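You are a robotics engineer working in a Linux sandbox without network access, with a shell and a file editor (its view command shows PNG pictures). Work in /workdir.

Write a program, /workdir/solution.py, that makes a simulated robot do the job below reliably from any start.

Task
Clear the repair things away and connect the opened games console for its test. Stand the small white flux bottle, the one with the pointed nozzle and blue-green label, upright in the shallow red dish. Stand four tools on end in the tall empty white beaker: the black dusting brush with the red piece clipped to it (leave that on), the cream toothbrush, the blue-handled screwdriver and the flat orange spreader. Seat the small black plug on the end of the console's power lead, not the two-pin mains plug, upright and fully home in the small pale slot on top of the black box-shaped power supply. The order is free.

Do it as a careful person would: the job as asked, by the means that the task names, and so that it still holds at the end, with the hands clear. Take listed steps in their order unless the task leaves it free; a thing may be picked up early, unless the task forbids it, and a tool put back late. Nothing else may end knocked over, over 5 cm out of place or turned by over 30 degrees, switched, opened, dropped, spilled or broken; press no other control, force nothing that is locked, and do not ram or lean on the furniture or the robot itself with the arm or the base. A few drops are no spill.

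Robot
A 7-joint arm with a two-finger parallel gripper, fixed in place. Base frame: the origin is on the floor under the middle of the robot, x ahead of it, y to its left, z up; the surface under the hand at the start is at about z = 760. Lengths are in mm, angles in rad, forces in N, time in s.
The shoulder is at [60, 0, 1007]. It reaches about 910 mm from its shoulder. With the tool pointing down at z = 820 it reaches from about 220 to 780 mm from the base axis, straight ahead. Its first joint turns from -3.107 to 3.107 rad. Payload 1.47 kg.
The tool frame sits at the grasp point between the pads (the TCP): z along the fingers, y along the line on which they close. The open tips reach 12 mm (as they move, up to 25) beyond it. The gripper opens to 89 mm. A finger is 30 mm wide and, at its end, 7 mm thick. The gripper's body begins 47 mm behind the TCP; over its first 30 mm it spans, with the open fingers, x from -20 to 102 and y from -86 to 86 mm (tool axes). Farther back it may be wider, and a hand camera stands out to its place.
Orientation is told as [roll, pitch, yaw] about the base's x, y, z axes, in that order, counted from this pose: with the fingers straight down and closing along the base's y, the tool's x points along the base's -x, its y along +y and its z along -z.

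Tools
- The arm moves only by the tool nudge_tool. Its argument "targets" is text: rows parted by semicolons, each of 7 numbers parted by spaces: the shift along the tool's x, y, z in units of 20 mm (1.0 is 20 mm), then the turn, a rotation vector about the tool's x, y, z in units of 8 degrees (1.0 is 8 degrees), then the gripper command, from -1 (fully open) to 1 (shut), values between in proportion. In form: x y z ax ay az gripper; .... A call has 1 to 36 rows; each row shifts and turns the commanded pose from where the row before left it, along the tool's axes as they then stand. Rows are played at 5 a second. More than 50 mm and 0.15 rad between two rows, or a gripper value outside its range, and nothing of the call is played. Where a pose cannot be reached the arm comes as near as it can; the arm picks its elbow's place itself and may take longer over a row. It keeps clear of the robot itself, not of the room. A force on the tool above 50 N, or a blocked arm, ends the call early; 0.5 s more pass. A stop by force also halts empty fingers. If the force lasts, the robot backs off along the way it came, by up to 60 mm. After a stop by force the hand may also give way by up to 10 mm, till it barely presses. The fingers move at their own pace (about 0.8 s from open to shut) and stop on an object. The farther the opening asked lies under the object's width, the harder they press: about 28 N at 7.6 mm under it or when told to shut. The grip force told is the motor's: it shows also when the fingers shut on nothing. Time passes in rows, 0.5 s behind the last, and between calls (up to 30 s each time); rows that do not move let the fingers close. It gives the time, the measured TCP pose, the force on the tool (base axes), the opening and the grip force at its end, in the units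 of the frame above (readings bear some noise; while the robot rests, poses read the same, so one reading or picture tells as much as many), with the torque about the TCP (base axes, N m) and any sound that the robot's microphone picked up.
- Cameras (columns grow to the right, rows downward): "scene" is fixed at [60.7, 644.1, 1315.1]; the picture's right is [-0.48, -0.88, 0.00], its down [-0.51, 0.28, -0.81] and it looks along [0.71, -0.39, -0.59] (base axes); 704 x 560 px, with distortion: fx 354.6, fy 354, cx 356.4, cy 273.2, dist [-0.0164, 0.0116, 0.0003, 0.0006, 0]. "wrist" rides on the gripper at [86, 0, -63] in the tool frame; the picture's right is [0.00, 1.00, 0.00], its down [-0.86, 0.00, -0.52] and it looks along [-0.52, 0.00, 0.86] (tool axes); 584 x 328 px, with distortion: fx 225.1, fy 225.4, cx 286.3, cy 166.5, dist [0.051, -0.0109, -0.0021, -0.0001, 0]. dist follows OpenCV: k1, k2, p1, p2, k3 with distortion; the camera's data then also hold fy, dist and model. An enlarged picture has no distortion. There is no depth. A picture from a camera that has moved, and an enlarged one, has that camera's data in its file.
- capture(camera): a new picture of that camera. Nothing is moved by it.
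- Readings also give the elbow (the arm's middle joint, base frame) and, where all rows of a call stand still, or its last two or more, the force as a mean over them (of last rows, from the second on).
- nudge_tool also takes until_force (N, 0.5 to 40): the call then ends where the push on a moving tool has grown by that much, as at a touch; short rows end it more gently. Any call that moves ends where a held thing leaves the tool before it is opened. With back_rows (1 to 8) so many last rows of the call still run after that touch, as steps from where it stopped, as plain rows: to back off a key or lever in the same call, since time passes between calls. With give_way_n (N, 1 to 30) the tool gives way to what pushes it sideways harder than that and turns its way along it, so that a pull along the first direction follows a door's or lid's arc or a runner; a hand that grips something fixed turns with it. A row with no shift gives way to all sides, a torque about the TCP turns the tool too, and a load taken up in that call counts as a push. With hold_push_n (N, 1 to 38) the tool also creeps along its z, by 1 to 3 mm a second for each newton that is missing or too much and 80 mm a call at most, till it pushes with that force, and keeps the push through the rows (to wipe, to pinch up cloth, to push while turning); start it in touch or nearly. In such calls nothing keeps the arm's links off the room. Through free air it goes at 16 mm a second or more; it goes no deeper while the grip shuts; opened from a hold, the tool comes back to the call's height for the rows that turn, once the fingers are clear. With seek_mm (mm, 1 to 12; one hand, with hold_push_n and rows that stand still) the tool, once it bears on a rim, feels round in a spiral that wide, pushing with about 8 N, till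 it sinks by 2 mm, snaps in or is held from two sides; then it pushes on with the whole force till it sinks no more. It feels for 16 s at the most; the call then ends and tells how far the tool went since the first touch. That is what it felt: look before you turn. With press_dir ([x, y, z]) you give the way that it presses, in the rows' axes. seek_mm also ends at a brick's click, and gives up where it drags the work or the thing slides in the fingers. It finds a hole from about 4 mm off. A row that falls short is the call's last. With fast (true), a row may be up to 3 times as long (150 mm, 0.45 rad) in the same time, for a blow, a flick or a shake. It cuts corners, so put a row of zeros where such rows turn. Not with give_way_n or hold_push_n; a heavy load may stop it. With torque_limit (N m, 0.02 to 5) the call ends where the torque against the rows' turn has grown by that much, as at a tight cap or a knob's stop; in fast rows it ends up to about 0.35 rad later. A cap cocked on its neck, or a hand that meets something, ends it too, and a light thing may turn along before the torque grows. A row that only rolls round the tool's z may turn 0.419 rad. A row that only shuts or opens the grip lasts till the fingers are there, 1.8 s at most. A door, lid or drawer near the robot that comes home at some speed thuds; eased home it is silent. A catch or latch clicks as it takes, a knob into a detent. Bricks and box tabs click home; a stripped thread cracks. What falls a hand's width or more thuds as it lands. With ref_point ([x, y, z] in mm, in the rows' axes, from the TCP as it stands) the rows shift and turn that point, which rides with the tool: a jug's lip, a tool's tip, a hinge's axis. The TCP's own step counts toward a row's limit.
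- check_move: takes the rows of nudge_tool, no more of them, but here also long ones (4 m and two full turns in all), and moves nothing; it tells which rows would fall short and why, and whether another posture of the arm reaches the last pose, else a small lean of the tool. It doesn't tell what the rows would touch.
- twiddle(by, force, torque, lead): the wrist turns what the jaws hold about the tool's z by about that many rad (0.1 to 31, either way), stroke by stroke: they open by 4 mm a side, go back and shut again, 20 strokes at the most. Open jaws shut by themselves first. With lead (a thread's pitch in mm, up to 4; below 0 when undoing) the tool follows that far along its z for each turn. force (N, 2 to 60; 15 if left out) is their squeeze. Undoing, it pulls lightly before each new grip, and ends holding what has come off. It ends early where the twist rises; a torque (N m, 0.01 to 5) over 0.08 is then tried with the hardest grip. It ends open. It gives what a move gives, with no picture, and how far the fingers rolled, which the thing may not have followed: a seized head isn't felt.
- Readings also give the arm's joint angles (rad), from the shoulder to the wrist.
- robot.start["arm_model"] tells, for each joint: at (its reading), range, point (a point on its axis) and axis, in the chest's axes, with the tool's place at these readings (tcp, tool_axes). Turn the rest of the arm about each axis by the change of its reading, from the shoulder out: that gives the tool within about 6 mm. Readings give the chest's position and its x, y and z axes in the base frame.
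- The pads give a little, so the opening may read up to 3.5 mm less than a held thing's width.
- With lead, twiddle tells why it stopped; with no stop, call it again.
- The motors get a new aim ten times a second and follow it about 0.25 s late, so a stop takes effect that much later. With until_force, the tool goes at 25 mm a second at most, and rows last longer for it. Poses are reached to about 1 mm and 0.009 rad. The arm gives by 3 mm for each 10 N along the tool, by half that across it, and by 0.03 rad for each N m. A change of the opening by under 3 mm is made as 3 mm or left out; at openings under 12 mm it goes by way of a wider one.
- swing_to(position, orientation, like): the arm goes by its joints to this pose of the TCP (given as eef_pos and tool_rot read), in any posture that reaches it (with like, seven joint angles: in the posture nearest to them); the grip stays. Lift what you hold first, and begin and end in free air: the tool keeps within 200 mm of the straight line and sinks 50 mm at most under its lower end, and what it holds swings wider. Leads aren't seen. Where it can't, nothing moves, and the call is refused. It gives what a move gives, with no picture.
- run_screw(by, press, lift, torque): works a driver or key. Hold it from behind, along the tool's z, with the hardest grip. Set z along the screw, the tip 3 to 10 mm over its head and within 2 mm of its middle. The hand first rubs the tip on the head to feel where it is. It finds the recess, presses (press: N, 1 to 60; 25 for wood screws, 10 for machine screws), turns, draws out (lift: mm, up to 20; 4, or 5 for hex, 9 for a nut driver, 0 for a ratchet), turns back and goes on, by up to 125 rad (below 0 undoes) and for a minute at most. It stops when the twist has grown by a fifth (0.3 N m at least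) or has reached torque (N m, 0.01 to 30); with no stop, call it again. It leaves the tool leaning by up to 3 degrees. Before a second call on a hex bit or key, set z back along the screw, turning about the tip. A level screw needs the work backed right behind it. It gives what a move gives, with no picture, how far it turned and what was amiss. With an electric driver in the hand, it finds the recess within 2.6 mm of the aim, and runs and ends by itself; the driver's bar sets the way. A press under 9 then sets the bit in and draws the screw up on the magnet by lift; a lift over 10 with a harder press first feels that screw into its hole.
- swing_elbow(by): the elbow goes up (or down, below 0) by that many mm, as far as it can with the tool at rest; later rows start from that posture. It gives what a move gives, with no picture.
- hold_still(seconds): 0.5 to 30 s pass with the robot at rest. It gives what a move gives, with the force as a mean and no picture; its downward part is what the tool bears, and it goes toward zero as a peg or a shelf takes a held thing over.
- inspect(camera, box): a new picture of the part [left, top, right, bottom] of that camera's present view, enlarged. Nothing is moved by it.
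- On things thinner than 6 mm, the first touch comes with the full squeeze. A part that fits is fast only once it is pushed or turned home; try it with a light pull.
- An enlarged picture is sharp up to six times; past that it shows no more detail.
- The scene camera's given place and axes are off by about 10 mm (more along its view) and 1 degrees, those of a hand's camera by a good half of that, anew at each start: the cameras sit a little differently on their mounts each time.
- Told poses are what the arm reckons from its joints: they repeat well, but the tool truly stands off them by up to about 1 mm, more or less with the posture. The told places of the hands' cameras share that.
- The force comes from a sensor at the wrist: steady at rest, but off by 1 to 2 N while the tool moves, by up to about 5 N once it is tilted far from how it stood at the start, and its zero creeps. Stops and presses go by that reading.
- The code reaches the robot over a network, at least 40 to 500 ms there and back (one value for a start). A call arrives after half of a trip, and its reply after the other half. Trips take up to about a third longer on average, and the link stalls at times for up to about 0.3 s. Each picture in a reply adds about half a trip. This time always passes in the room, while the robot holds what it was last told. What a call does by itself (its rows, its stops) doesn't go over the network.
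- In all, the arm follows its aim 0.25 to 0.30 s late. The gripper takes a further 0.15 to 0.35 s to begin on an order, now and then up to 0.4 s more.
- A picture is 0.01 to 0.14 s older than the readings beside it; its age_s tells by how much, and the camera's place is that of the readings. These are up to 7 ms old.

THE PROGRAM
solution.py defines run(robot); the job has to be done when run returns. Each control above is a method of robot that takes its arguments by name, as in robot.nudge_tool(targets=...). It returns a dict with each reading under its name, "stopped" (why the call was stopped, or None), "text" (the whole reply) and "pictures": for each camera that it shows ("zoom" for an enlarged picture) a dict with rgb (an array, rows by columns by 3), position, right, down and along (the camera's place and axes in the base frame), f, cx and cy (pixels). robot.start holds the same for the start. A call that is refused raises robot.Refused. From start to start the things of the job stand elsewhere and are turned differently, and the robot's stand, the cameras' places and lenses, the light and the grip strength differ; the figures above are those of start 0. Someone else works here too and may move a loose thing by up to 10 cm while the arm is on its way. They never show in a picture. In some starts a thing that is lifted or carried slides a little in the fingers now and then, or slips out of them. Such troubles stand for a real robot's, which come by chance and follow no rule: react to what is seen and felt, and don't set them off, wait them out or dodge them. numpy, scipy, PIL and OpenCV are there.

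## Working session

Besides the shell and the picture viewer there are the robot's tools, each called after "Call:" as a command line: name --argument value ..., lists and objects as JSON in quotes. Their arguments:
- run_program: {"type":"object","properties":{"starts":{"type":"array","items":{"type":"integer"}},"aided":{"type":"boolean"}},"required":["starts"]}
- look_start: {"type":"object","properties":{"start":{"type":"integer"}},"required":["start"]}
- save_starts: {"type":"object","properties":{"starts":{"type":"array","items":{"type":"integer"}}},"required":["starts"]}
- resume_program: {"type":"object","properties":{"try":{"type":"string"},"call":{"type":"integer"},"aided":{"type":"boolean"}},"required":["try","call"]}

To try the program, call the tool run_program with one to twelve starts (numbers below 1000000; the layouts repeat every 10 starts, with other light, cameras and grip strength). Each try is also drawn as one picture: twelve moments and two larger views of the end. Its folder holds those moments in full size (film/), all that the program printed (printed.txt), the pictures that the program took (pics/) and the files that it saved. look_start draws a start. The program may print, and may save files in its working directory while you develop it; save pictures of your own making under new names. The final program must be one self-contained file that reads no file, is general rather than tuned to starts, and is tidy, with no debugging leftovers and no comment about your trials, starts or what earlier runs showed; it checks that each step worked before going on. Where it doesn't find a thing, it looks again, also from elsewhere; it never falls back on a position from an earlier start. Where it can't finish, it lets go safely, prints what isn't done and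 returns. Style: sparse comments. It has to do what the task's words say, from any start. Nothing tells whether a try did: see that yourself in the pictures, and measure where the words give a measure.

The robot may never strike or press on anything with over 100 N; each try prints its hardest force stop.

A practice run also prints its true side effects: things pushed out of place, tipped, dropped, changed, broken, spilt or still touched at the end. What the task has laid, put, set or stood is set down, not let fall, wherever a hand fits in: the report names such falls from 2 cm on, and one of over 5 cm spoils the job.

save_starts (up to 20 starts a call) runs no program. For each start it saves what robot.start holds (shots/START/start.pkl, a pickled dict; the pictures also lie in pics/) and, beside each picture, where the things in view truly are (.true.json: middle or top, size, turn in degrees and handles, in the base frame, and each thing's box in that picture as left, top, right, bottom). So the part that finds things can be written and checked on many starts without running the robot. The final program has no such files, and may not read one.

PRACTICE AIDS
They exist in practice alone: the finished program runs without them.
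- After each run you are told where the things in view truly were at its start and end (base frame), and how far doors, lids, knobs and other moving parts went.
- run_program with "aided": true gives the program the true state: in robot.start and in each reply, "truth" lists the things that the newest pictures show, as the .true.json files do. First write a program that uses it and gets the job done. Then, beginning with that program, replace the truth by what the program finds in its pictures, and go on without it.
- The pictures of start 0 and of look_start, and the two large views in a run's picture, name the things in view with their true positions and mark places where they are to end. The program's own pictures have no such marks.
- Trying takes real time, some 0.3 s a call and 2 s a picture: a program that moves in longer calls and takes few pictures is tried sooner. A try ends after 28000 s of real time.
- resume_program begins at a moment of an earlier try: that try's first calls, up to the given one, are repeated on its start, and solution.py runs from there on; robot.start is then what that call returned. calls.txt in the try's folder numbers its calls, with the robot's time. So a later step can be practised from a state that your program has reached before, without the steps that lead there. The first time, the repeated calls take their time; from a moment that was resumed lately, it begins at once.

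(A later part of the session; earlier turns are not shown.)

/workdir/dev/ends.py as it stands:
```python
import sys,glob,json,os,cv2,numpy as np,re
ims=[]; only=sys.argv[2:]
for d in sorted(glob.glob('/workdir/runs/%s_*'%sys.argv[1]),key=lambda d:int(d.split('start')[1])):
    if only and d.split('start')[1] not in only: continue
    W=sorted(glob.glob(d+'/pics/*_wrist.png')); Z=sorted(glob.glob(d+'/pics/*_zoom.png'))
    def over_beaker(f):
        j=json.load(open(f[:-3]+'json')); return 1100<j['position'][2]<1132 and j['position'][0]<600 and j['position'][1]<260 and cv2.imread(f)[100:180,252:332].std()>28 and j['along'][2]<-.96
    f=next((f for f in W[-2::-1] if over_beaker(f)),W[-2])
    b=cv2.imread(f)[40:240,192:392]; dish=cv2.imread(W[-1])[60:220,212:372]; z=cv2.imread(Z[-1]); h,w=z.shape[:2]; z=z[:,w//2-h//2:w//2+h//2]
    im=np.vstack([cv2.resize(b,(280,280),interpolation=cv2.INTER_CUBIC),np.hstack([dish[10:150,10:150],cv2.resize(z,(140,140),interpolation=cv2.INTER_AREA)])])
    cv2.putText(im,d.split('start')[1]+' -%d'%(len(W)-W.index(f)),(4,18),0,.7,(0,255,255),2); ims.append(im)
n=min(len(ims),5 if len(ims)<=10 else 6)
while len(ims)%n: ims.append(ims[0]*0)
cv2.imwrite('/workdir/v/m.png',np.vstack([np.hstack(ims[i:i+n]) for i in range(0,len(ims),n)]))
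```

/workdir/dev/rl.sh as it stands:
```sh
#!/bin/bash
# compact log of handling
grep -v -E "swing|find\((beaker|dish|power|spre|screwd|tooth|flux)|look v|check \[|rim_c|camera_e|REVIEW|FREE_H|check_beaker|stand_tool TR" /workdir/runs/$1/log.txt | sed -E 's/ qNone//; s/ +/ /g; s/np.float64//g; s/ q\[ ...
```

```bash
cd /workdir && python3 dev/ends.py 049 && dev/rl.sh 049_start112 | awk '/SEAT_PLUG/{f=1} f' | head -80
```

```text
SEAT_PLUG (#193)
 ring_centre(v38 [671.2 205.3 808. ]) -> [670. 204.5 808. ]
 find(plug [v38]) -> None
 find(plug [v38]) -> plug@[737.5 220.6 760. ] yaw 89 pitch -0 sc 0.60
PICK plug (#196)
 #197 t349 nudge [658.7 157.1 975.1] F[0.3 0.6 0.1] gap 32.0
 chose opt [738.1 229.4 790.9] z[ 0.09 0.01 -1. ] cost 1.4 grip[24 0 6] face 0.0 dir 180 (0, 10, 5) of 8 no. 0
 find(plug [v39]) -> plug@[737.2 222. 760. ] yaw 89 pitch -0 sc 0.66
 #202 t358 nudge!4.5 [734.7 230.4 856.4] F[ 0.5 -0.2 0.4] gap 32.0
 #203 t361 nudge!3.5 [738. 230.6 805. ] F[-0.1 0. 0.4] gap 32.0
 #204 t363 nudge!2.5 [736.9 230.4 790.8] F[ 0.3 -0.3 0.3] gap 32.0
 #205 t365 nudge [737. 230.3 790.9] F[ 0.6 -0.2 0.3] gap 10.8
 close_on(opt [737.8 230.8 790.9] z[ 0.09 0.01 -1. ] cost 0.4 grip[24 0 6] face 0.0 dir 180 (0, 10, 5)) -> True
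 #206 t367 nudge [737.5 230.1 853.8] F[ 0.6 -0.3 0.3] gap 11.2
 pick(plug) -> opt [737.8 230.8 790.9] z[ 0.09 0.01 -1. ] cost 0.4 grip[24 0 6] face 0.0 dir 180 (0, 10, 5)
 #207 t369 nudge [671.8 222.2 849.7] F[ 5.3 1. -0.5] gap 11.6
 ring_centre(v40 [670. 204.5 808. ]) -> None
 barrel_centre(v40 [672. 213.4 820.7]) -> [670.9 204.7 820.7]
 #209 t372 nudge!12 [735.4 231.2 852.2] F[ 0.1 -0.3 -0.6] gap 11.2
 seat_plug TROUBLE the plug does not go home
 #210 t376 nudge!6 [735.4 230. 800.5] F[-0.3 -1.7 3. ] gap 10.8 STOP 
 #211 t377 nudge [735.4 231.8 799.1] F[0.5 0. 0.6] gap 24.8
 #212 t379 nudge [731.6 231.4 854.3] F[0.4 0.1 0.1] gap 24.8
 #213 t380 nudge [731. 230.7 893.7] F[-0.1 -0.2 -0.1] gap 24.8
 #214 t384 nudge!8 [728.8 230.3 984. ] F[0.5 0.1 0.4] gap 24.8 SHORT
 #215 t386 nudge [729.5 230. 983.8] F[0.5 0.2 0.4] gap 88.8
 barrel_centre(v41 [670. 204.5 827. ]) -> [669. 208.6 827. ]
 ring_centre(v41 [670. 204.5 808. ]) -> [669. 205.8 808. ]
 check_socket() -> []
SURVEY (#218)
 #219 t390 nudge [657.1 252.6 914.3] F[ 0.7 -1. 0.2] gap 88.8
SEAT_PLUG (#240)
 ring_centre(v49 [671.3 205.4 808. ]) -> [669.5 204.7 808. ]
 find(plug [v49]) -> None
 find(plug [v49]) -> plug@[734.4 216.5 760. ] yaw 75 pitch -0 sc 0.65
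PICK plug (#243)
 #244 t432 nudge [636. 170.9 974.3] F[0.5 0.2 0.8] gap 32.0
 chose opt [737.2 224.9 790.9] z[ 0.09 -0.01 -1. ] cost 1.9 grip[24 0 6] face 0.0 dir 180 (0, 10, 5) of 8 no. 0
 find(plug [v50]) -> plug@[734.4 217.6 760. ] yaw 74 pitch -0 sc 0.64
 #249 t440 nudge!4.5 [734.9 226.1 856.1] F[0.5 0. 0.4] gap 32.0
 #250 t443 nudge!3.5 [736.7 226.9 803.7] F[0.5 0.2 0.6] gap 32.0
 #251 t445 nudge!2.5 [737.5 225.6 791.2] F[ 0.5 -0.1 0.7] gap 32.0
 #252 t447 nudge [737.5 225.6 791.4] F[0.3 0. 1. ] gap 11.2
 close_on(opt [737.3 226. 790.9] z[ 0.09 -0.01 -1. ] cost 0.4 grip[24 0 6] face 0.0 dir 180 (0, 10, 5)) -> True
 #253 t448 nudge [737. 225.7 853.7] F[0.5 0.6 0.5] gap 11.2
 pick(plug) -> opt [737.3 226. 790.9] z[ 0.09 -0.01 -1. ] cost 0.4 grip[24 0 6] face 0.0 dir 180 (0, 10, 5)
 #254 t450 nudge [671. 220.7 849. ] F[ 4.7 0. -0.9] gap 11.2
 ring_centre(v51 [669.5 204.7 808. ]) -> [669.4 206.5 808. ]
 barrel_centre(v51 [671.1 212.2 819.7]) -> [670.1 209.3 819.7]
 #256 t452 nudge [670.6 218.3 845.7] F[ 3.5 0.5 -0.5] gap 11.2
 #257 t454 nudge!3 [670.4 217.5 840.3] F[ 1.8 -0.2 0.8] gap 11.2 STOP 
 #258 t456 nudge!20 [670.4 218.3 838.4] F[ 1.7 -0.4 1.3] gap 10.8 STOP 
 push_plug([670.5 217.4 837.2]) -> True
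 #259 t458 nudge [669.1 218.2 838.4] F[0.5 0.1 0.2] gap 30.8
 #260 t460 nudge [669.8 218.4 893.1] F[0.4 0. 0. ] gap 30.8
 #261 t461 nudge [669.7 218.3 933.4] F[ 0.7 0.5 -0.6] gap 30.8
 #262 t463 nudge [669.7 218.2 933.3] F[0.5 0.1 0.1] gap 88.8
 barrel_centre(v52 [669.5 204.7 827. ]) -> [669. 205.7 827. ]
 ring_centre(v52 [669.5 204.7 808. ]) -> None
 check_socket() -> [plug]
STAND_BOTTLE (#264)
PICK flux bottle (#264)
 #265 t466 nudge [656.3 252.8 914.6] F[ 0.6 -1. 0.4] gap 69.9
 chose opt [371.8 490.2 826.6] z[ 0.31 -0.53 -0.79] cost 0.1 grip[ 0 0 38] face 0.0 dir 0.0 (38, 300, 0) of 93 no. 0
 #271 t474 nudge!4.5 [361.6 509.2 886.2] F[ 0.8 -1. 0.8] gap 69.9
 #272 t477 nudge!3.5 [367.7 493.9 839.6] F[ 1.1 -1.4 0.1] gap 69.9
 #273 t479 nudge!2.5 [371.4 489.2 825.5] F[ 1. -1.4 0.9] gap 69.9
 #274 t481 nudge [371.3 489.4 825.9] F[ 0.9 -1.5 1.2] gap 32.8
 close_on(opt [371. 489.9 826.6] z[ 0.31 -0.53 -0.79] cost 0.0 grip[ 0 0 38] face 0.0 dir 0.0 (38, 300, 0)) -> True
 #275 t482 nudge [352.1 521.2 932.6] F[ 0.9 -1.3 0. ] gap 32.8
 pick(flux bottle) -> opt [371. 489.9 826.6] z[ 0.31 -0.53 -0.79] cost 0.0 grip[ 0 0 38] face 0.0 dir 0.0 (38, 300, 0)
BRING dish (#275)
 load flux bottle@[737.6 201.5 855.1] yaw -45 pitch 3 sc 0.00 moved [0. 0. 0.] turned 0.0 
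 chose opt [738.1 63.6 829.5] z[ 0.31 -0.53 -0.79] cost 0.0 goal [0. 0. 4.] drop 0.0 side 0 c0.0 of 18 no. 0
 bring(dish) -> opt [738.1 63.6 829.5] z[ 0.31 -0.53 -0.79] cost 0.0 goal [0. 0. 4.] drop 0.0 side 0 c0.0
 #283 t492 nudge!3.5 [738.4 63.2 854.7] F[ 0.7 -1.3 -0.2] gap 32.8
 #284 t496 nudge!2.5 [738.5 63.6 830.6] F[ 1. -1.3 1.2] gap 32.4 STOP 
 #285 t496 nudge [738. 63.4 831.7] F[ 1.2 -1.1 0.7] gap 32.4
 #286 t498 nudge [738. 63.5 831.7] F[ 0.9 -1.4 0.6] gap 54.3
 #287 t500 nudge [724.1 87.2 876.8] F[ 0.9 -1.9 0.3] gap 54.3
```

View /workdir/v/m.png

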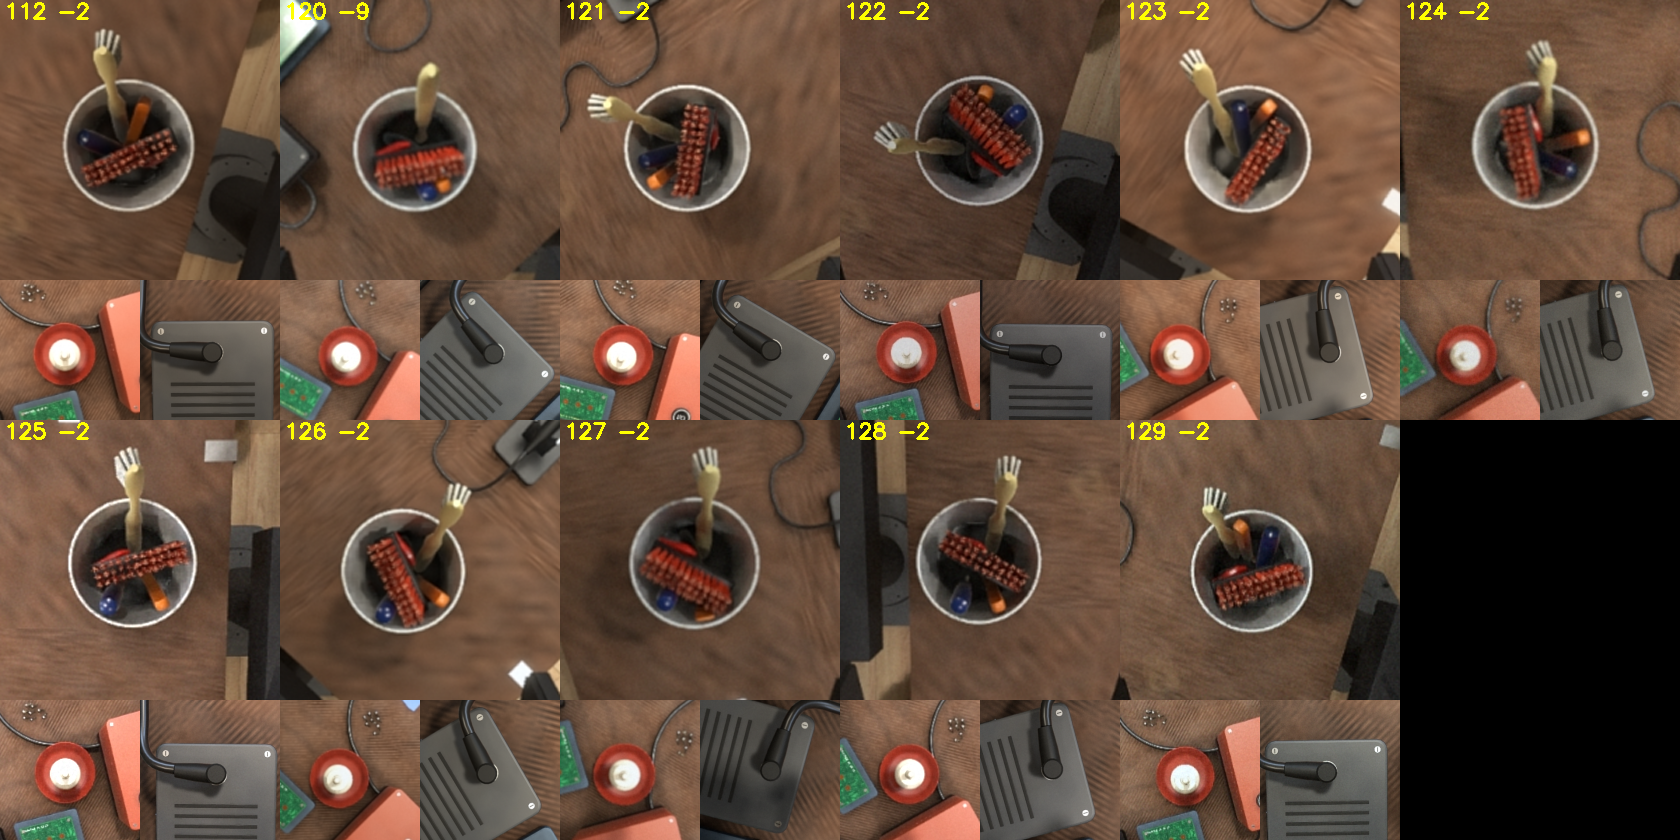

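```bash
cd /workdir && cat dev/src/30_job.py
```

```text
# ---------------------------------------------------------------- the job

# Azimuth, radius and height of the camera, the side it looks from and the tilt of the hand.
SURVEY = ((77, 430, 1130, 25, 20), (64, 700, 1120, -20, 38), (40, 400, 1170, -70, 31), (28, 690, 1160, 40, 31),
          (2, 680, 1150, -45, 25), (-3, 380, 1170, 70, 31), (-36, 520, 1150, 0, 10))
TOOLS = {SPREADER: 'orange', SCREWDRIVER: 'blue', BRUSH: 'red', TOOTHBRUSH: 'shaded cream'}
STEP_OF = {DISH: BOTTLE, FALLEN_BOTTLE: BOTTLE, SUPPLY: PLUG}
ORDER = (SPREADER, SCREWDRIVER, BRUSH, PLUG, BOTTLE, TOOTHBRUSH)


def differ(a, b, distance, angle):
    return np.linalg.norm(a.p - b.p) > distance or Rotation.from_matrix(a.axes.T @ b.axes).magnitude() > angle


def avoiding(options, failed):
    return [replace(option, cost=option.cost + sum(not differ(option, other, 10, .18) for other in failed))
            for option in options]


class Job:
    def __init__(self, robot):
        self.bench = Bench()
        self.things = self.bench.things
        self.arm = Arm(robot, self.bench)
        self.done, self.stowed = set(), set()
        self.surveys = 0
        self.side = None
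        self.crowd = np.zeros((0, 3))

    # looking

    def look_over(self):
        """Pictures of the whole bench, each time from somewhat different places."""
        arm, views = self.arm, []
        self.bench.regard()
        if arm.load is None:
            arm.set_fingers(OPEN)
        for azimuth, radius, height, side, tilt in SURVEY[::-1 if arm.p[1] < 0 else 1]:
            azimuth = (azimuth + (0, 6, -4)[self.surveys % 3]) * DEG
            camera = at_height(SHOULDER + radius * heading(azimuth), height)
            poses = [(hand(azimuth + (side + swerve) * DEG, tilt * DEG), abs(swerve)) for swerve in (0, -20, 20)]
            with suppress(Trouble):
                arm.approach(arm.rank([Option(camera - axes @ CAMERA, axes, cost=cost / 10) for axes, cost in poses]))
                views.append(arm.look())
        self.surveys += 1
        if len(views) < 4:
            raise Trouble('the hand could not look over the bench')
        if arm.white is None:
            arm.mount_error = camera_error(views)
            arm.white = np.median([view.white for view in views], 0)
        return views

    def survey(self):
        bench, views = self.bench, self.look_over()
        bench.outline(views)
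        for shape in (BEAKER, DISH, SUPPLY, BOTTLE, FALLEN_BOTTLE, *TOOLS):
            if STEP_OF.get(shape, shape) not in self.done:
                starts = guesses(Sighting(shape, TABLE * UP, np.eye(3)), views, (150, -500), (1020, 950), 20)
                starts = [start for start in starts if bench.from_edge(start.place[None]) > 0]
                was = self.things.get(shape)
                seen = best_of(starts[:12], views, was)
                if seen is None and shape in self.stowed:
                    self.done.add(shape)
                elif seen or was:
                    self.things[shape] = seen or replace(was, score=0)
        bench.carve(views)
        for shape in (FALLEN_BOTTLE, *TOOLS):
            if shape.name in bench.touched and STEP_OF.get(shape, shape) not in self.done:
                self.search(shape, views)
        if BOTTLE in self.things and FALLEN_BOTTLE in self.things:
            del self.things[min(BOTTLE, FALLEN_BOTTLE, key=lambda shape: self.things[shape].score)]
        bench.carve(views)

    def search(self, shape, views):
        """A thing that has been handled may lie anyhow. What fits better than a flat one is seen from three sides."""
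        flat = max([seen.score for seen in self.things.values() if seen.shape.name == shape.name and not seen.tumbled],
                   default=0)
        tried = []
        for reach in (200,) if flat else (200, 450):
            found = [seen for seen in tumbles(shape, views, self.bench.touched[shape.name], reach)
                     if seen.score > max(flat, .25) + .07
                     and apart(seen.middle, self.known(BEAKER).place) > BEAKER_RADIUS]
            for first in found:
                if all(apart(first.middle, place) > 50 for place in tried):
                    tried.append(first.middle)
                    close = [self.look_down(first.middle, 240, 200, unit(heading(first.yaw + side) - 2 * UP))
                             for side in (-1.3, 0, 1.3)]
                    fits = [settle(seen, close, (3, 1.5)) for seen in found if apart(seen.middle, first.middle) <= 50]
                    best = max(fits, key=lambda seen: seen.score)
                    if best.score > .4:
                        self.things[shape] = best
                        return

    def holds(self, shape):
        return self.arm.load is not None and self.arm.load.shape is shape

    def known(self, shape):
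        if shape not in self.things:
            raise Trouble(f'the {shape.name} was not found')
        return self.things[shape]

    def look_down(self, place, distance, span=None, sight=-UP):
        """A picture of a place from nearly above it, past the fingers and what they hold."""
        arm = self.arm
        self.bench.regard()
        if arm.load is None and arm.opening < OPEN:
            arm.set_fingers(OPEN)
        ray = CAMERA_AXES @ unit(np.array([0, -.1, 1] if arm.load is None else [.4, -.2, 1]))
        options = []
        for azimuth, tilt in product(AROUND, (0, 25, 35, 45, 55)):
            axes = hand(azimuth, tilt * DEG)
            slant = (axes @ arm.load.axes)[2, 2] if self.holds(BOTTLE) else axes @ ray @ sight
            options.append(Option(place - axes @ (CAMERA + distance * ray), axes, cost=-20 * slant))
        least = min(option.cost for option in options)
        arm.approach(arm.rank([replace(option, cost=option.cost - least) for option in options]))
        view = arm.look(place, span)
        if arm.load is not None:
            self.measure_load(view)
            view.hide(arm.carried().solids())
        return view

    def locate(self, shape, view):
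        """Find a thing again near where it was, and if this picture does not show it, look from higher up."""
        was = self.known(shape)
        seen = find_near(was, view, 50 if shape is PLUG else 130)
        if seen is None and shape is not PLUG:
            view = self.look_down(was.place, 400)
            seen = find_near(was, view, 170)
        if seen is None:
            if shape in GRIPS:
                del self.things[shape]
            raise Trouble(f'the {shape.name} is not where it was')
        rim = rim_centre(view, seen.place + BEAKER_HEIGHT * UP) if shape is BEAKER else None
        self.things[shape] = seen if rim is None else replace(seen, place=at_height(rim, TABLE))
        return self.things[shape]

    def locate_socket_and_plug(self):
        """The lead holds the plug towards the console, either on top of the supply or on the bench beside it."""
        supply = self.known(SUPPLY)
        view = self.look_down(supply.point(SOCKET), 260, 230)
        socket = ring_centre(view, supply.point(SOCKET), 9)
        if socket is None:
            raise Trouble('the socket was not found')
        self.things[SUPPLY] = supply = replace(supply, place=supply.place + socket - supply.point(SOCKET))
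        view.hide([corners for shape, seen in self.things.items() if shape in TOOLS for corners in seen.solids()])
        upright = turn(UP * (supply.yaw + np.pi / 2))
        for middle, within in ((supply.point(SOCKET - [10, 0, 0]), 42), (at_height(socket, TABLE), 150)):
            plug = find_near(Sighting(PLUG, middle, upright), view, within)
            if plug is not None and plug.axes[:, 0] @ upright[:, 0] > .4:
                self.things[PLUG] = plug
                return socket, upright
        raise Trouble('the plug was not found')

    def measure_load(self, view):
        """Correct the way that a tool points in the fingers."""
        arm = self.arm
        told = arm.carried()
        if told.shape in TOOLS:
            seen = refine(told, [view], (3, 1.5, .7), told.axes.T[1:2], told.axes.T[2:], arm.grip.point)
            if seen.score > .3:
                arm.load = seen.held(arm.p, arm.axes)

    def check_beaker(self):
        """The tools that stand in the beaker. Also notes where they take up room."""
        for _ in range(2):
            was = self.known(BEAKER).place
            view = self.look_down(was + BEAKER_HEIGHT * UP, 240)
            if apart(self.locate(BEAKER, view).place, was) < 20:
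                break
        grid = np.mgrid[-48:49:3, -48:49:3, 48:136:6].reshape(3, -1).T.astype(float)
        radius = np.hypot(grid[:, 0], grid[:, 1])
        shown = {shape: (view.sample(colour, self.things[BEAKER].place + grid) > .5) & (radius < BEAKER_RADIUS)
                 for shape, colour in TOOLS.items()}
        inside = {shape for shape, cells in shown.items()
                  if cells[grid[:, 2] > 125].mean() > (.04 if shape is BRUSH else .002)}
        self.crowd = grid[(shown[SPREADER] | shown[SCREWDRIVER]) & (grid[:, 2] < 66 + 1.6 * radius)]
        self.bench.contents = grid[shown[BRUSH] & (grid[:, 2] > 100) & (BRUSH in inside)]
        self.bench.beaker_top = BEAKER_HEIGHT + (65 if TOOTHBRUSH in inside | self.stowed else 8)
        return inside - set(self.things)

    def check_dish(self):
        middle = self.known(DISH).place + DISH_FLOOR * UP
        view = self.look_down(middle, 330)
        bottle = refine(Sighting(BOTTLE, middle, np.eye(3)), [view], (3, 1.5, .8))
        view.hide(bottle.solids())
        dish = refine(self.things[DISH], [view], (3, 1.5, .8))
        both_show = bottle.score > BOTTLE.least and dish.score > DISH.least
        return {BOTTLE} if both_show and apart(bottle.place, dish.place) < 15 else set()

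    def check_socket(self):
        supply = self.known(SUPPLY)
        socket = supply.point(SOCKET)
        view = self.look_down(socket, 200, 80)
        top = barrel_centre(view, socket + BARREL_LENGTH * UP, -supply.axes[:, 1])
        return {PLUG} if ring_centre(view, socket, 6) is None and top is not None and apart(top, socket) < 6 else set()

    def review(self, shapes):
        """Look which of these things are where the job wants them."""
        self.done -= shapes
        for group, check in (({PLUG}, self.check_socket), ({BOTTLE}, self.check_dish), ({*TOOLS}, self.check_beaker)):
            if group & shapes:
                with self.caution():
                    self.done |= check() & shapes

    # handling

    def feel_down(self, p, back, slow=14.):
        """Go to `p` against the direction `back`, slowly at the end, and ease off from a touch."""
        arm = self.arm
        touched = (arm.p - p) @ back > slow + 2 and arm.move(p + slow * back, step=5, force=3.5)['stopped']
        touched = touched or arm.move(p, step=2, force=2.5)['stopped']
        if touched:
            arm.move(arm.p + 1.5 * back)
        return bool(touched)

    def close_on(self, option):
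        """Go down on a thing and grip it. True if it is in the fingers as planned."""
        arm, (seen, grip, tilt) = self.arm, option.note[:3]
        self.bench.touched[seen.shape.name] = seen.middle
        if not arm.move(option.p + option.way[0] * .55, option.axes, step=5, force=4.5)['stopped']:
            self.feel_down(option.p, unit(option.way[0]))
        if np.linalg.norm(arm.p - option.p) > 5 + seen.tumbled * SPARE_DEPTH:
            return False
        short = ((seen.point(grip.point) - arm.p) @ arm.axes - grip.corner) * [1, 0, 1]
        arm.set_fingers(0)
        if abs(arm.gap - grip.width) > 6:
            return False
        load = gripped(seen.shape, grip, tilt)
        load = replace(load, place=load.place + short)
        if seen.shape in TOOLS:
            view = arm.look()
            squared = load.carried(arm.p, arm.axes)
            held = max((refine(start, [view], (3, 1.5, .7), squared.axes.T[1:2], pivot=grip.point)
                        for start in (squared, seen)), key=lambda sighting: sighting.score)
            rival = find_near(held, view, 130)
            if rival is not None and rival.score > held.score + .05 and apart(rival.place, held.place) > 12:
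                return False
            if grip.foot is not None and held.score < .12:
                return False
            load = held.held(arm.p, arm.axes)
        arm.load, arm.grip = load, grip
        return True

    def pick(self, shape, grips):
        """Take a thing up. Gives the pose in which the fingers closed on it."""
        arm, missed = self.arm, []
        for _ in range(6):
            self.bench.regard(but=shape)
            ranked = arm.rank(avoiding(grasps(self.known(shape), grips), missed), grips[0].opening)
            arm.set_fingers(grips[0].opening)
            planned = arm.approach(ranked)
            hover, span = arm.p, 110 if shape is PLUG else None
            seen = self.locate(shape, arm.look(self.things[shape].place, span))
            option = grasp(seen, *planned.note[1:])
            if differ(option, planned, 14, 10 * DEG):
                continue
            if np.linalg.norm(arm.p - hover) > 5:
                arm.set_fingers(grips[0].opening)
                arm.travel(planned.posture)
            if self.close_on(option):
                del self.things[shape]
                arm.move(arm.p + (TABLE + 62 - seen.place[2]) * UP if shape is PLUG else arm.p + option.way[0])
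                return option
            missed.append(option)
            something_in_the_way = np.linalg.norm(arm.p - option.p) > 30
            arm.set_fingers(grips[0].opening)
            arm.move(option.p + option.way[0])
            if something_in_the_way:
                self.survey()
            else:
                self.locate(shape, arm.look(seen.place, span))
        raise Trouble(f'the fingers could not take the {shape.name}')

    def bring(self, container, goals, failed=()):
        """Carry the load to just over a container, looking at it again on the way."""
        arm, was = self.arm, self.known(container)
        view = self.look_down(at_height(was.place, was.solids()[0][:, 2].max()), 270)
        origin = self.locate(container, view).place
        self.bench.regard(but=container, open_beaker=container is BEAKER)
        options = avoiding([goal.option(arm.load, origin) for goal in goals], failed)
        return arm.approach(arm.rank(options, arm.grip.width + 10))

    def let_go(self, clearance=14.):
        arm = self.arm
        arm.load = None
        arm.set_fingers(min(arm.gap + clearance, OPEN))
        arm.move(arm.p - 45 * arm.axes[:, 2] + 10 * UP, step=10)
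        arm.move(arm.p + 40 * UP)

    def put_down(self):
        """Lay the load on a free patch of the bench where it is easy to take again."""
        arm, bench, shape = self.arm, self.bench, self.arm.load.shape
        bench.regard()
        grip, spots = GRIPS[shape][0], []
        for radius, azimuth, swerve in product(range(300, 661, 45), np.arange(-60, 85, 6) * DEG, (0, -.6, .6)):
            place = at_height(SHOULDER + radius * heading(azimuth), TABLE)
            seen = Sighting(shape, place, turn(UP * (azimuth + swerve)))
            balls = seen.balls()
            room = np.minimum(bench.distance(balls[:, :3]), bench.from_edge(balls[:, :3]) - 40) - balls[:, 3]
            if room.min() > 15:
                cost = apart(place, arm.p) / 250 + 2 * ramp(room.min(), 60, 15) + abs(swerve)
                spots.append(replace(grasp(seen, grip, grip.tilts[0], 0, 0), cost=cost))
        # The hand rolls only so far. From there a thing that stood on its edge sinks flat by itself.
        upright_hand = -arm.grip.face * DEG
        flat = np.pi * round(upright_hand / np.pi)
        held, rest = lying(shape, np.clip(flat, upright_hand - .5, upright_hand + .5)), lying(shape, flat)
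        laid = [(held.carried(spot.note[0].place - TABLE * UP, spot.note[0].axes), spot.cost)
                for spot in arm.rank(spots, grip.opening, batch=len(spots))]
        options = [Goal(seen.place, seen.axes, 60 * UP, cost).option(arm.load, 0) for seen, cost in laid]
        option = arm.approach(arm.rank(options, arm.grip.opening))
        self.feel_down(option.p - 6 * UP, UP, 24)
        self.things[shape] = rest.carried(at_height(option.note.place, 0), option.note.axes @ held.axes.T)
        self.let_go(22)

    def turn_if_awkward(self, shape):
        """Lay a thing down elsewhere first if the hand cannot take it well by its end."""
        self.bench.regard(but=shape)
        ranked = (self.arm.rank(grasps(self.known(shape), grips), grips[0].opening)
                  for grips in (GRIPS[shape], TURNING_GRIPS[shape]))
        direct, turning = (options[0].cost if options else HOPELESS for options in ranked)
        if direct > max(3.5, turning + 1.5):
            self.pick(shape, TURNING_GRIPS[shape])
            self.put_down()

    def brush_side(self):
        """The side of the beaker that faces away from the hand when it brings the brush."""
        arm, grip = self.arm, GRIPS[BRUSH][0]
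        load, origin = gripped(BRUSH, grip, grip.tilts[0]), self.known(BEAKER).place
        self.bench.regard(open_beaker=True)
        ranked = arm.rank([goal.option(load, origin) for goal in beaker_goals(BRUSH, grip, 0)], grip.width + 10)
        return ranked[0].note.side if ranked else 0.

    def rim_in_place(self):
        view = self.arm.look()
        view.hide(self.arm.carried().solids())
        expected = self.things[BEAKER].place + BEAKER_HEIGHT * UP
        rim = rim_centre(view, expected)
        return rim is not None and apart(rim, expected) < 10

    def insert(self, option, check_rim):
        """Lower a tool into the beaker, a little to one side if it meets something. True once it is down."""
        arm, along, drop = self.arm, unit(option.way[0]), option.note.drop
        back, across = unit(at_height(-option.axes[:, 2], 0)), option.axes[:, 1]
        for shift in np.array([(0, 0), (0, 3), (0, -3), (5, 0), (-4, 0), (-2, 5), (-2, -5)]) @ [back, across]:
            end = option.p + shift
            height = (arm.p - end) @ along
            if shift.any():
                arm.move(end + (height + 4) * along, step=2, force=3.5)
            if height > 65:
                if self.feel_down(end + 60 * along, along, 70):
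                    continue
                if check_rim and not self.rim_in_place():
                    return False
            self.feel_down(end - (drop == 0) * 3 * along, along, 40)
            if (arm.p - end) @ along < min(12, 30 - drop):
                break
        return (arm.p - end) @ along < 30 - drop

    def push_plug(self, seat, axes):
        """Push the plug down at this pose of the tool. True if it snaps in, or stands a light pull."""
        arm = self.arm
        arm.move(seat + 8 * UP, axes, 5)
        hanging = arm.force[2]
        touch = arm.move(seat - 8 * UP, axes, 1.5, 3)
        push = arm.move(at_height(seat, arm.p[2] - 22), step=2, force=20)
        if any('snap' in str(reply.get('heard')) for reply in (touch, push)):
            return True
        arm.move(arm.p + 3 * UP, step=.8)
        return arm.force[2] < hanging - 2

    # steps

    def stand_tool(self, shape):
        arm, failed = self.arm, []
        self.stowed.discard(shape)
        if self.side is None:
            self.side = self.brush_side()
        self.turn_if_awkward(shape)
        self.pick(shape, GRIPS[shape])
        goals = beaker_goals(shape, arm.grip, self.side)
        if len(self.crowd):
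            balls, others = shape.balls(), cKDTree(self.crowd)
            goals = [replace(goal, cost=goal.cost + crowding(goal, balls, others)) for goal in goals]
        for _ in range(2):
            was = self.known(BEAKER).place
            option = self.bring(BEAKER, goals, failed)
            if self.insert(option, check_rim=not failed or apart(self.things[BEAKER].place, was) > 6):
                self.side = option.note.side
                self.stowed.add(shape)
                return self.let_go()
            failed.append(option)
            arm.move(option.p + option.way[0], step=8)
        raise Trouble(f'the {shape.name} does not go down into the beaker')

    def stand_bottle(self):
        arm = self.arm
        if FALLEN_BOTTLE in self.things:
            self.turn_if_awkward(FALLEN_BOTTLE)
            self.pick(FALLEN_BOTTLE, GRIPS[FALLEN_BOTTLE])
            arm.load = ON_ITS_SIDE.carried(arm.load.place, arm.load.axes)
        else:
            self.pick(BOTTLE, GRIPS[BOTTLE])
        # An early touch may be the dish's rim, so it only counts after a second look at the dish.
        for early in (10, 28, 28):
            option = self.bring(DISH, dish_goals())
            if self.feel_down(option.p - 10 * UP, UP, 36) and arm.p[2] - option.p[2] < early:
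                self.things[BOTTLE] = Sighting(BOTTLE, self.things[DISH].place + DISH_FLOOR * UP, np.eye(3))
                return self.let_go(22)
            arm.move(option.p + option.way[0])
        raise Trouble('the flux bottle does not come down on the floor of the dish')

    def seat_plug(self):
        arm = self.arm
        socket, upright = self.locate_socket_and_plug()
        taken = self.pick(PLUG, GRIPS[PLUG])
        axes = upright @ arm.load.axes.T
        barrel = expected = arm.load.point(BARREL_END)
        for offset in ((-.5, 0), (-.5, 0), (1.5, 0), (-2.5, 0), (0, 2), (0, -2), (3.5, 0), (-4, 0)):
            arm.move(socket + upright @ [9, 0, 12] - axes @ barrel, axes, 10)
            view = arm.look(socket, 60)
            ring = ring_centre(view, socket, 7)
            end = barrel_centre(view, arm.p + arm.axes @ expected, -upright[:, 0])
            if ring is None:
                break
            if end is not None:
                barrel = (end - arm.p) @ arm.axes
            if self.push_plug(ring + upright @ [*offset, 0] - axes @ barrel, axes):
                self.things[PLUG] = Sighting(PLUG, socket - BARREL_END, upright)
                return self.let_go(20)
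            fingers_in_the_way = arm.p[2] - socket[2] < tip_reach(arm.gap) + 4
            arm.move(arm.p + 6 * UP, step=3, force=8)
            if fingers_in_the_way:
                break
        arm.move(at_height(taken.p, arm.p[2] + 5), taken.axes, 10, 12)
        raise Trouble('the plug does not go home')

    def free_hand(self):
        """Set down what the hand holds and take the hand out of the way."""
        arm = self.arm
        if arm.load is not None and not self.holds(PLUG):
            with suppress(Trouble):
                self.put_down()
        with suppress(Trouble):
            if arm.load is not None:
                arm.move(at_height(arm.p, TABLE + 20), step=8, force=6 if self.holds(PLUG) else 3)
                self.let_go()
        with suppress(Trouble):
            if arm.p[2] < TABLE + 220:
                arm.move(arm.p - 30 * arm.axes[:, 2] + 70 * UP, step=10, force=8)

    @contextmanager
    def caution(self):
        try:
            yield
        except Trouble as trouble:
            print(f'Trouble: {trouble}.')
            self.free_hand()

    def work_on(self, shape, survey_first):
        step = {BOTTLE: self.stand_bottle, PLUG: self.seat_plug}.get(shape, lambda: self.stand_tool(shape))
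        for attempt in range(4):
            with self.caution():
                if survey_first or attempt:
                    self.survey()
                if shape in self.done:
                    return
                step()
            self.review({shape})
            if shape in self.done:
                return

    def run(self):
        for _ in range(2):
            fresh = False
            for shape in ORDER:
                if shape not in self.done:
                    self.work_on(shape, not fresh)
                    fresh = shape in self.done
            self.review(self.done & {PLUG, BOTTLE})
            if len(self.done) == len(ORDER):
                break
        left = [shape.name for shape in ORDER if shape not in self.done]
        print(f'Not done: {", ".join(left)}.' if left else 'All done.')


def run(robot):
    Job(robot).run()
```

```bash
cd /workdir && dev/build.sh final && awk 'length>120{print FILENAME": "FNR": "length}' solution.py; python3 - <<'E'
import ast,re
src=open('solution.py').read()
t=ast.parse(src)
names=set()
for n in ast.walk(t):
    if isinstance(n,(ast.FunctionDef,ast.ClassDef)): names.add(n.name)
    elif isinstance(n,ast.Name) and isinstance(n.ctx,ast.Store): names.add(n.id)
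    elif isinstance(n,ast.Attribute) and isinstance(n.ctx,ast.Store): names.add(n.attr)
    elif isinstance(n,ast.alias): names.add((n.asname or n.name).split('.')[0])
    elif isinstance(n,ast.arg): names.add(n.arg)
print([n for n in names if len(re.findall(r'\b'+re.escape(n)+r'\b',src))<2])
E
grep -nE 'open\(|pickle|truth|imwrite|sleep|print\(' solution.py; cat dev/src/00_base.py dev/src/10_view.py
```

```text
1564 solution.py
[]
1533:            print(f'Trouble: {trouble}.')
1560:        print(f'Not done: {", ".join(left)}.' if left else 'All done.')
"""Stand the repair tools in the beaker and the flux bottle in the dish, and plug the console in.

Lengths are in mm and angles in rad. Places are in the base frame unless a name says otherwise.
"""
from contextlib import contextmanager, suppress
from dataclasses import dataclass, replace
from itertools import combinations, product

import cv2
import numpy as np
from scipy import ndimage
from scipy.optimize import least_squares
from scipy.spatial import cKDTree
from scipy.spatial.transform import Rotation

DEG = np.pi / 180
UP = np.array([0., 0., 1.])
TABLE = 760.
SHOULDER = np.array([60., 0., 1007.])

OPEN = 89.
TOOL_DOWN = np.diag([-1., 1., -1.])
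CAMERA = np.array([86., 0., -63.])
CAMERA_AXES = np.array([[0., 1., 0.], [-.8558, 0., -.5174], [-.5174, 0., .8558]]).T


class Trouble(Exception):
    """A step did not work out."""


class Refusal(Trouble):
    """The robot did not take a call, and nothing moved."""


def unit(v):
    return v / np.linalg.norm(v, axis=-1, keepdims=True)


def heading(angle):
    return np.stack([np.cos(angle), np.sin(angle), np.zeros_like(angle, float)], -1)


def bearing(v):
    return np.arctan2(v[1], v[0])


def wrap(angle):
    return (angle + np.pi) % (2 * np.pi) - np.pi


def apart(a, b):
    return np.hypot(a[0] - b[0], a[1] - b[1])


def at_height(p, z):
    return np.array([p[0], p[1], z], float)


def turn(vector):
    return Rotation.from_rotvec(vector).as_matrix()


def turn_between(a, b):
    axis = np.cross(a, b)
    sine = np.linalg.norm(axis)
    return turn(axis / max(sine, 1e-9) * np.arctan2(sine, a @ b))


def hand(azimuth, tilt=0., roll=0.):
    """Tool axes with the camera on the side `azimuth` and the fingers tilted towards that side."""
    ahead = heading(azimuth)
    x = np.cos(tilt) * ahead + np.sin(tilt) * UP
    z = np.sin(tilt) * ahead - np.cos(tilt) * UP
    return turn(roll * ahead) @ np.stack([x, np.cross(z, x), z], 1)


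def tip_reach(gap):
    """How far the finger tips stand beyond the TCP."""
    return np.sqrt(55 ** 2 - (35.5 - (OPEN - gap) / 2) ** 2) - 29.9


# ---------------------------------------------------------------- pictures

WOOD = np.array([.33, .31])


def ramp(x, zero, one):
    return np.clip((x - zero) / (one - zero), 0, 1)


def band(x, low, high, soft):
    return ramp(x, low - soft, low + soft) * ramp(x, high + soft, high - soft)


# Colour classes over log(red / green), log(green / blue) and log brightness relative to the bench.
COLOURS = {
    'wood': lambda a, b, v: band(a, .21, .47, .03) * band(b - a, -.14, .1, .03) * ramp(v, .75, .55),
    'bench': lambda a, b, v: band(a, .25, .43, .03) * band(b - a, -.1, .04, .03),
    'grey': lambda a, b, v: band(a, -.15, .2, .07) * band(b - a, -.12, .2, .04),
    'pale': lambda a, b, v: band(a, -.1, .21, .05) * band(b - a, -.1, .2, .04) * ramp(v, -.35, .1),
    'straw': lambda a, b, v: band(a, -.05, .21, .04) * ramp(b - a, .11, .22),
    'cream': lambda a, b, v: COLOURS['straw'](a, b, v) * ramp(v, 0, .4),
    'shaded cream': lambda a, b, v: COLOURS['straw'](a, b, v) * ramp(v, -1, -.6),
    'orange': lambda a, b, v: ramp(a, .27, .36) * ramp(b, .4, .52) * ramp(b - a, -.15, 0) * ramp(v, -.4, -.1),
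    'sheen': lambda a, b, v: (ramp(a - .45 * b, -.06, -.01) * ramp(b, .2, .3) * ramp(b - a, -.15, 0)
                              * ramp(v, .35, .55)),
    'glossy orange': lambda *tone: np.maximum(COLOURS['orange'](*tone), COLOURS['sheen'](*tone)),
    'red': lambda a, b, v: ramp(a, .2, .4) * ramp(b - a, -.12, -.28),
    'blue': lambda a, b, v: ramp(b, .05, -.2) * ramp(b - a, -.03, -.18),
    'teal': lambda a, b, v: ramp(a, -.05, -.3) * band(b, -.35, .2, .06),
    'label': lambda *tone: np.maximum(COLOURS['grey'](*tone), COLOURS['teal'](*tone)),
    'white': lambda a, b, v: np.maximum(COLOURS['grey'](a, b, v) * ramp(v, 0, 1), COLOURS['teal'](a, b, v)),
    'black': lambda a, b, v: COLOURS['grey'](a, b, v) * ramp(v, .7, .2),
    'other': lambda *tone: 1 - COLOURS['wood'](*tone),
    'dark': lambda a, b, v: (np.maximum(COLOURS['black'](a, b, v), .6 * COLOURS['other'](a, b, v))
                             * (.3 + .7 * ramp(v, 0, -.75))),
    'light': lambda a, b, v: v,
}


class View:
    """A picture with its camera, and with colours measured against the bench top."""

    def __init__(self, picture, tool_axes, white=None):
        self.rgb = picture['rgb']
        self.focal = np.array([picture['f'], picture.get('fy', picture['f'])])
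        self.centre = np.array([picture['cx'], picture['cy']])
        self.dist = np.array(picture.get('dist', np.zeros(5)), float)
        self.told_place = np.array(picture['position'], float)
        self.told_axes = np.array([picture[k] for k in ('right', 'down', 'along')], float).T
        self.mount = tool_axes @ CAMERA_AXES
        self.correct(np.zeros(6))
        self.clear = np.ones(self.rgb.shape[:2], np.uint8)
        self.maps = {}
        logs = np.log(cv2.GaussianBlur(self.rgb.astype(np.float32), (0, 0), .6) + 2)
        self.tone = np.stack([logs[..., 0] - logs[..., 1], logs[..., 1] - logs[..., 2], logs[..., 1]])
        self.white = self._white_balance(white)
        self.tone -= self.white[:, None, None].astype(np.float32)

    def correct(self, error):
        self.place = self.told_place + self.mount @ error[:3]
        self.axes = turn(self.mount @ error[3:]) @ self.told_axes

    def cover(self, solids):
        """A mask of the picture that is 1 on these convex solids."""
        mask = np.zeros_like(self.clear)
        for corners in solids:
            cv2.fillConvexPoly(mask, cv2.convexHull(np.round(self.project(corners)).astype(np.int32)), 1)
        return mask

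    def hide(self, solids):
        self.clear &= 1 - self.cover(solids)
        self.maps = {}

    def _white_balance(self, known):
        tone = self.tone[:, ::3, ::3].reshape(3, -1)
        chroma = WOOD if known is None else WOOD + known[:2]
        for radius in (.14, .1, .06, .06) if known is None else (.06,):
            near = np.hypot(tone[0] - chroma[0], tone[1] - chroma[1]) < radius
            if near.mean() < .08:
                return np.array([0, 0, np.median(tone[2])]) if known is None else known
            chroma = np.median(tone[:2, near], axis=1)
        return np.append(chroma - WOOD if known is None else known[:2], np.median(tone[2, near]))

    def project(self, points, distort=True):
        local = (points - self.place) @ self.axes
        depth = np.maximum(local[..., 2], 1)
        x, y = local[..., 0] / depth, local[..., 1] / depth
        if distort and self.dist.any():
            k1, k2, p1, p2, k3 = self.dist
            r = np.minimum(x * x + y * y, 3)
            x, y = (x * k + 2 * p1 * x * y + p2 * (r + 2 * x * x),
                    y * k + 2 * p2 * x * y + p1 * (r + 2 * y * y))
        return np.clip(np.stack([x, y], -1) * self.focal + self.centre, -1e4, 1e4)

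    def sight(self, pixels):
        """Directions of pixels in the camera's axes."""
        flat = ((np.reshape(pixels, (-1, 1, 2)) - self.centre) / self.focal).astype(float)
        flat = cv2.undistortPoints(flat, np.eye(3), self.dist)[:, 0]
        return unit(np.column_stack([flat, np.ones(len(flat))]))

    def colour(self, name):
        if name not in self.maps:
            self.maps[name] = np.where(self.clear > 0, COLOURS[name](*self.tone), np.nan).astype(np.float32)
        return self.maps[name]

    def sample(self, name, points):
        """A colour class at these points, NaN where the picture does not show them."""
        pixels = self.project(points).astype(np.float32)
        count = pixels.size // 2
        rows = np.resize(pixels, (-(-count // 500), 500, 2))
        values = cv2.remap(self.colour(name), rows, None, cv2.INTER_LINEAR, borderValue=np.nan)
        return values.ravel()[:count].reshape(pixels.shape[:-1])

    def outline(self, corners, count=48):
        """Points along the silhouette of a convex solid, and the outward directions there."""
        pixels = self.project(corners, distort=False)
        order = cv2.convexHull(pixels.astype(np.float32), returnPoints=False)[:, 0]
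        order = np.append(order, order[0])
        lengths = np.linalg.norm(np.diff(pixels[order], axis=0), axis=1) + 1e-6
        places = np.interp((np.arange(count) + .5) / count * lengths.sum(),
                           np.append(0, np.cumsum(lengths)), np.arange(len(order)))
        edge = places.astype(int)
        along = corners[order[edge + 1]] - corners[order[edge]]
        points = corners[order[edge]] + along * (places - edge)[:, None]
        outward = unit(np.cross(along, points - self.place) + 1e-9)
        return points, outward * np.sign((outward * (points - corners.mean(0))).sum())


def finger_solids(gap, margin):
    tip = tip_reach(gap) + margin
    section = ((-margin, tip), (9 + margin, tip), (-margin, -42), (26 + margin, -32))
    return [np.array([(x, side * (gap / 2 + y), z) for x in (-15 - margin, 15 + margin) for y, z in section])
            for side in (-1, 1)]


def camera_error(views):
    """Shift and turn of the hand camera on its mount, from features that overlapping views share."""
    sift, matcher = cv2.SIFT_create(2500, contrastThreshold=.015), cv2.BFMatcher()
    features, pairs = [], []
    for view in views:
        keys, codes = sift.detectAndCompute(cv2.cvtColor(view.rgb, cv2.COLOR_RGB2GRAY), view.clear)
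        if len(keys) > 5:
            features.append((view, view.sight(np.array([key.pt for key in keys]) - .25), codes))
    for (one, rays, codes), (other, other_rays, other_codes) in combinations(features, 2):
        found = matcher.knnMatch(codes, other_codes, 2)
        found = np.array([(m.queryIdx, m.trainIdx) for m, n in found if m.distance < .8 * n.distance])
        if len(found) > 5:
            pairs.append((one, other, rays[found[:, 0]], other_rays[found[:, 1]]))
    if not pairs:
        raise Trouble('the pictures of the bench have nothing in common')

    def crossings(error):
        for view in views:
            view.correct(error)
        misses, heights = [], []
        for one, other, a, b in pairs:
            a, b, base = a @ one.axes.T, b @ other.axes.T, other.place - one.place
            normal = np.cross(a, b)
            square = (normal ** 2).sum(1) + 1e-9
            misses.append(normal @ base / np.sqrt(square))
            heights.append(one.place[2] + a[:, 2] * (np.cross(base, b) * normal).sum(1) / square - TABLE)
        return np.concatenate(misses), np.concatenate(heights)

    error = np.zeros(6)
    for limit in (20, 8, 3, 2):
        miss, height = crossings(error)
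        good = (np.abs(miss) < limit) & (height > -30) & (height < 180)
        level = np.median(height[good & (height < 2 * limit)])
        flat = good & (np.abs(height - level) < limit + 1)

        def residuals(e):
            m, h = crossings(e)
            return np.concatenate([m[good], h[flat] / 2, e[:3] / 5, e[3:] / .01])
        error = least_squares(residuals, error, loss='soft_l1', f_scale=.7, x_scale=[1] * 3 + [.002] * 3).x
    crossings(error)
    return error
```

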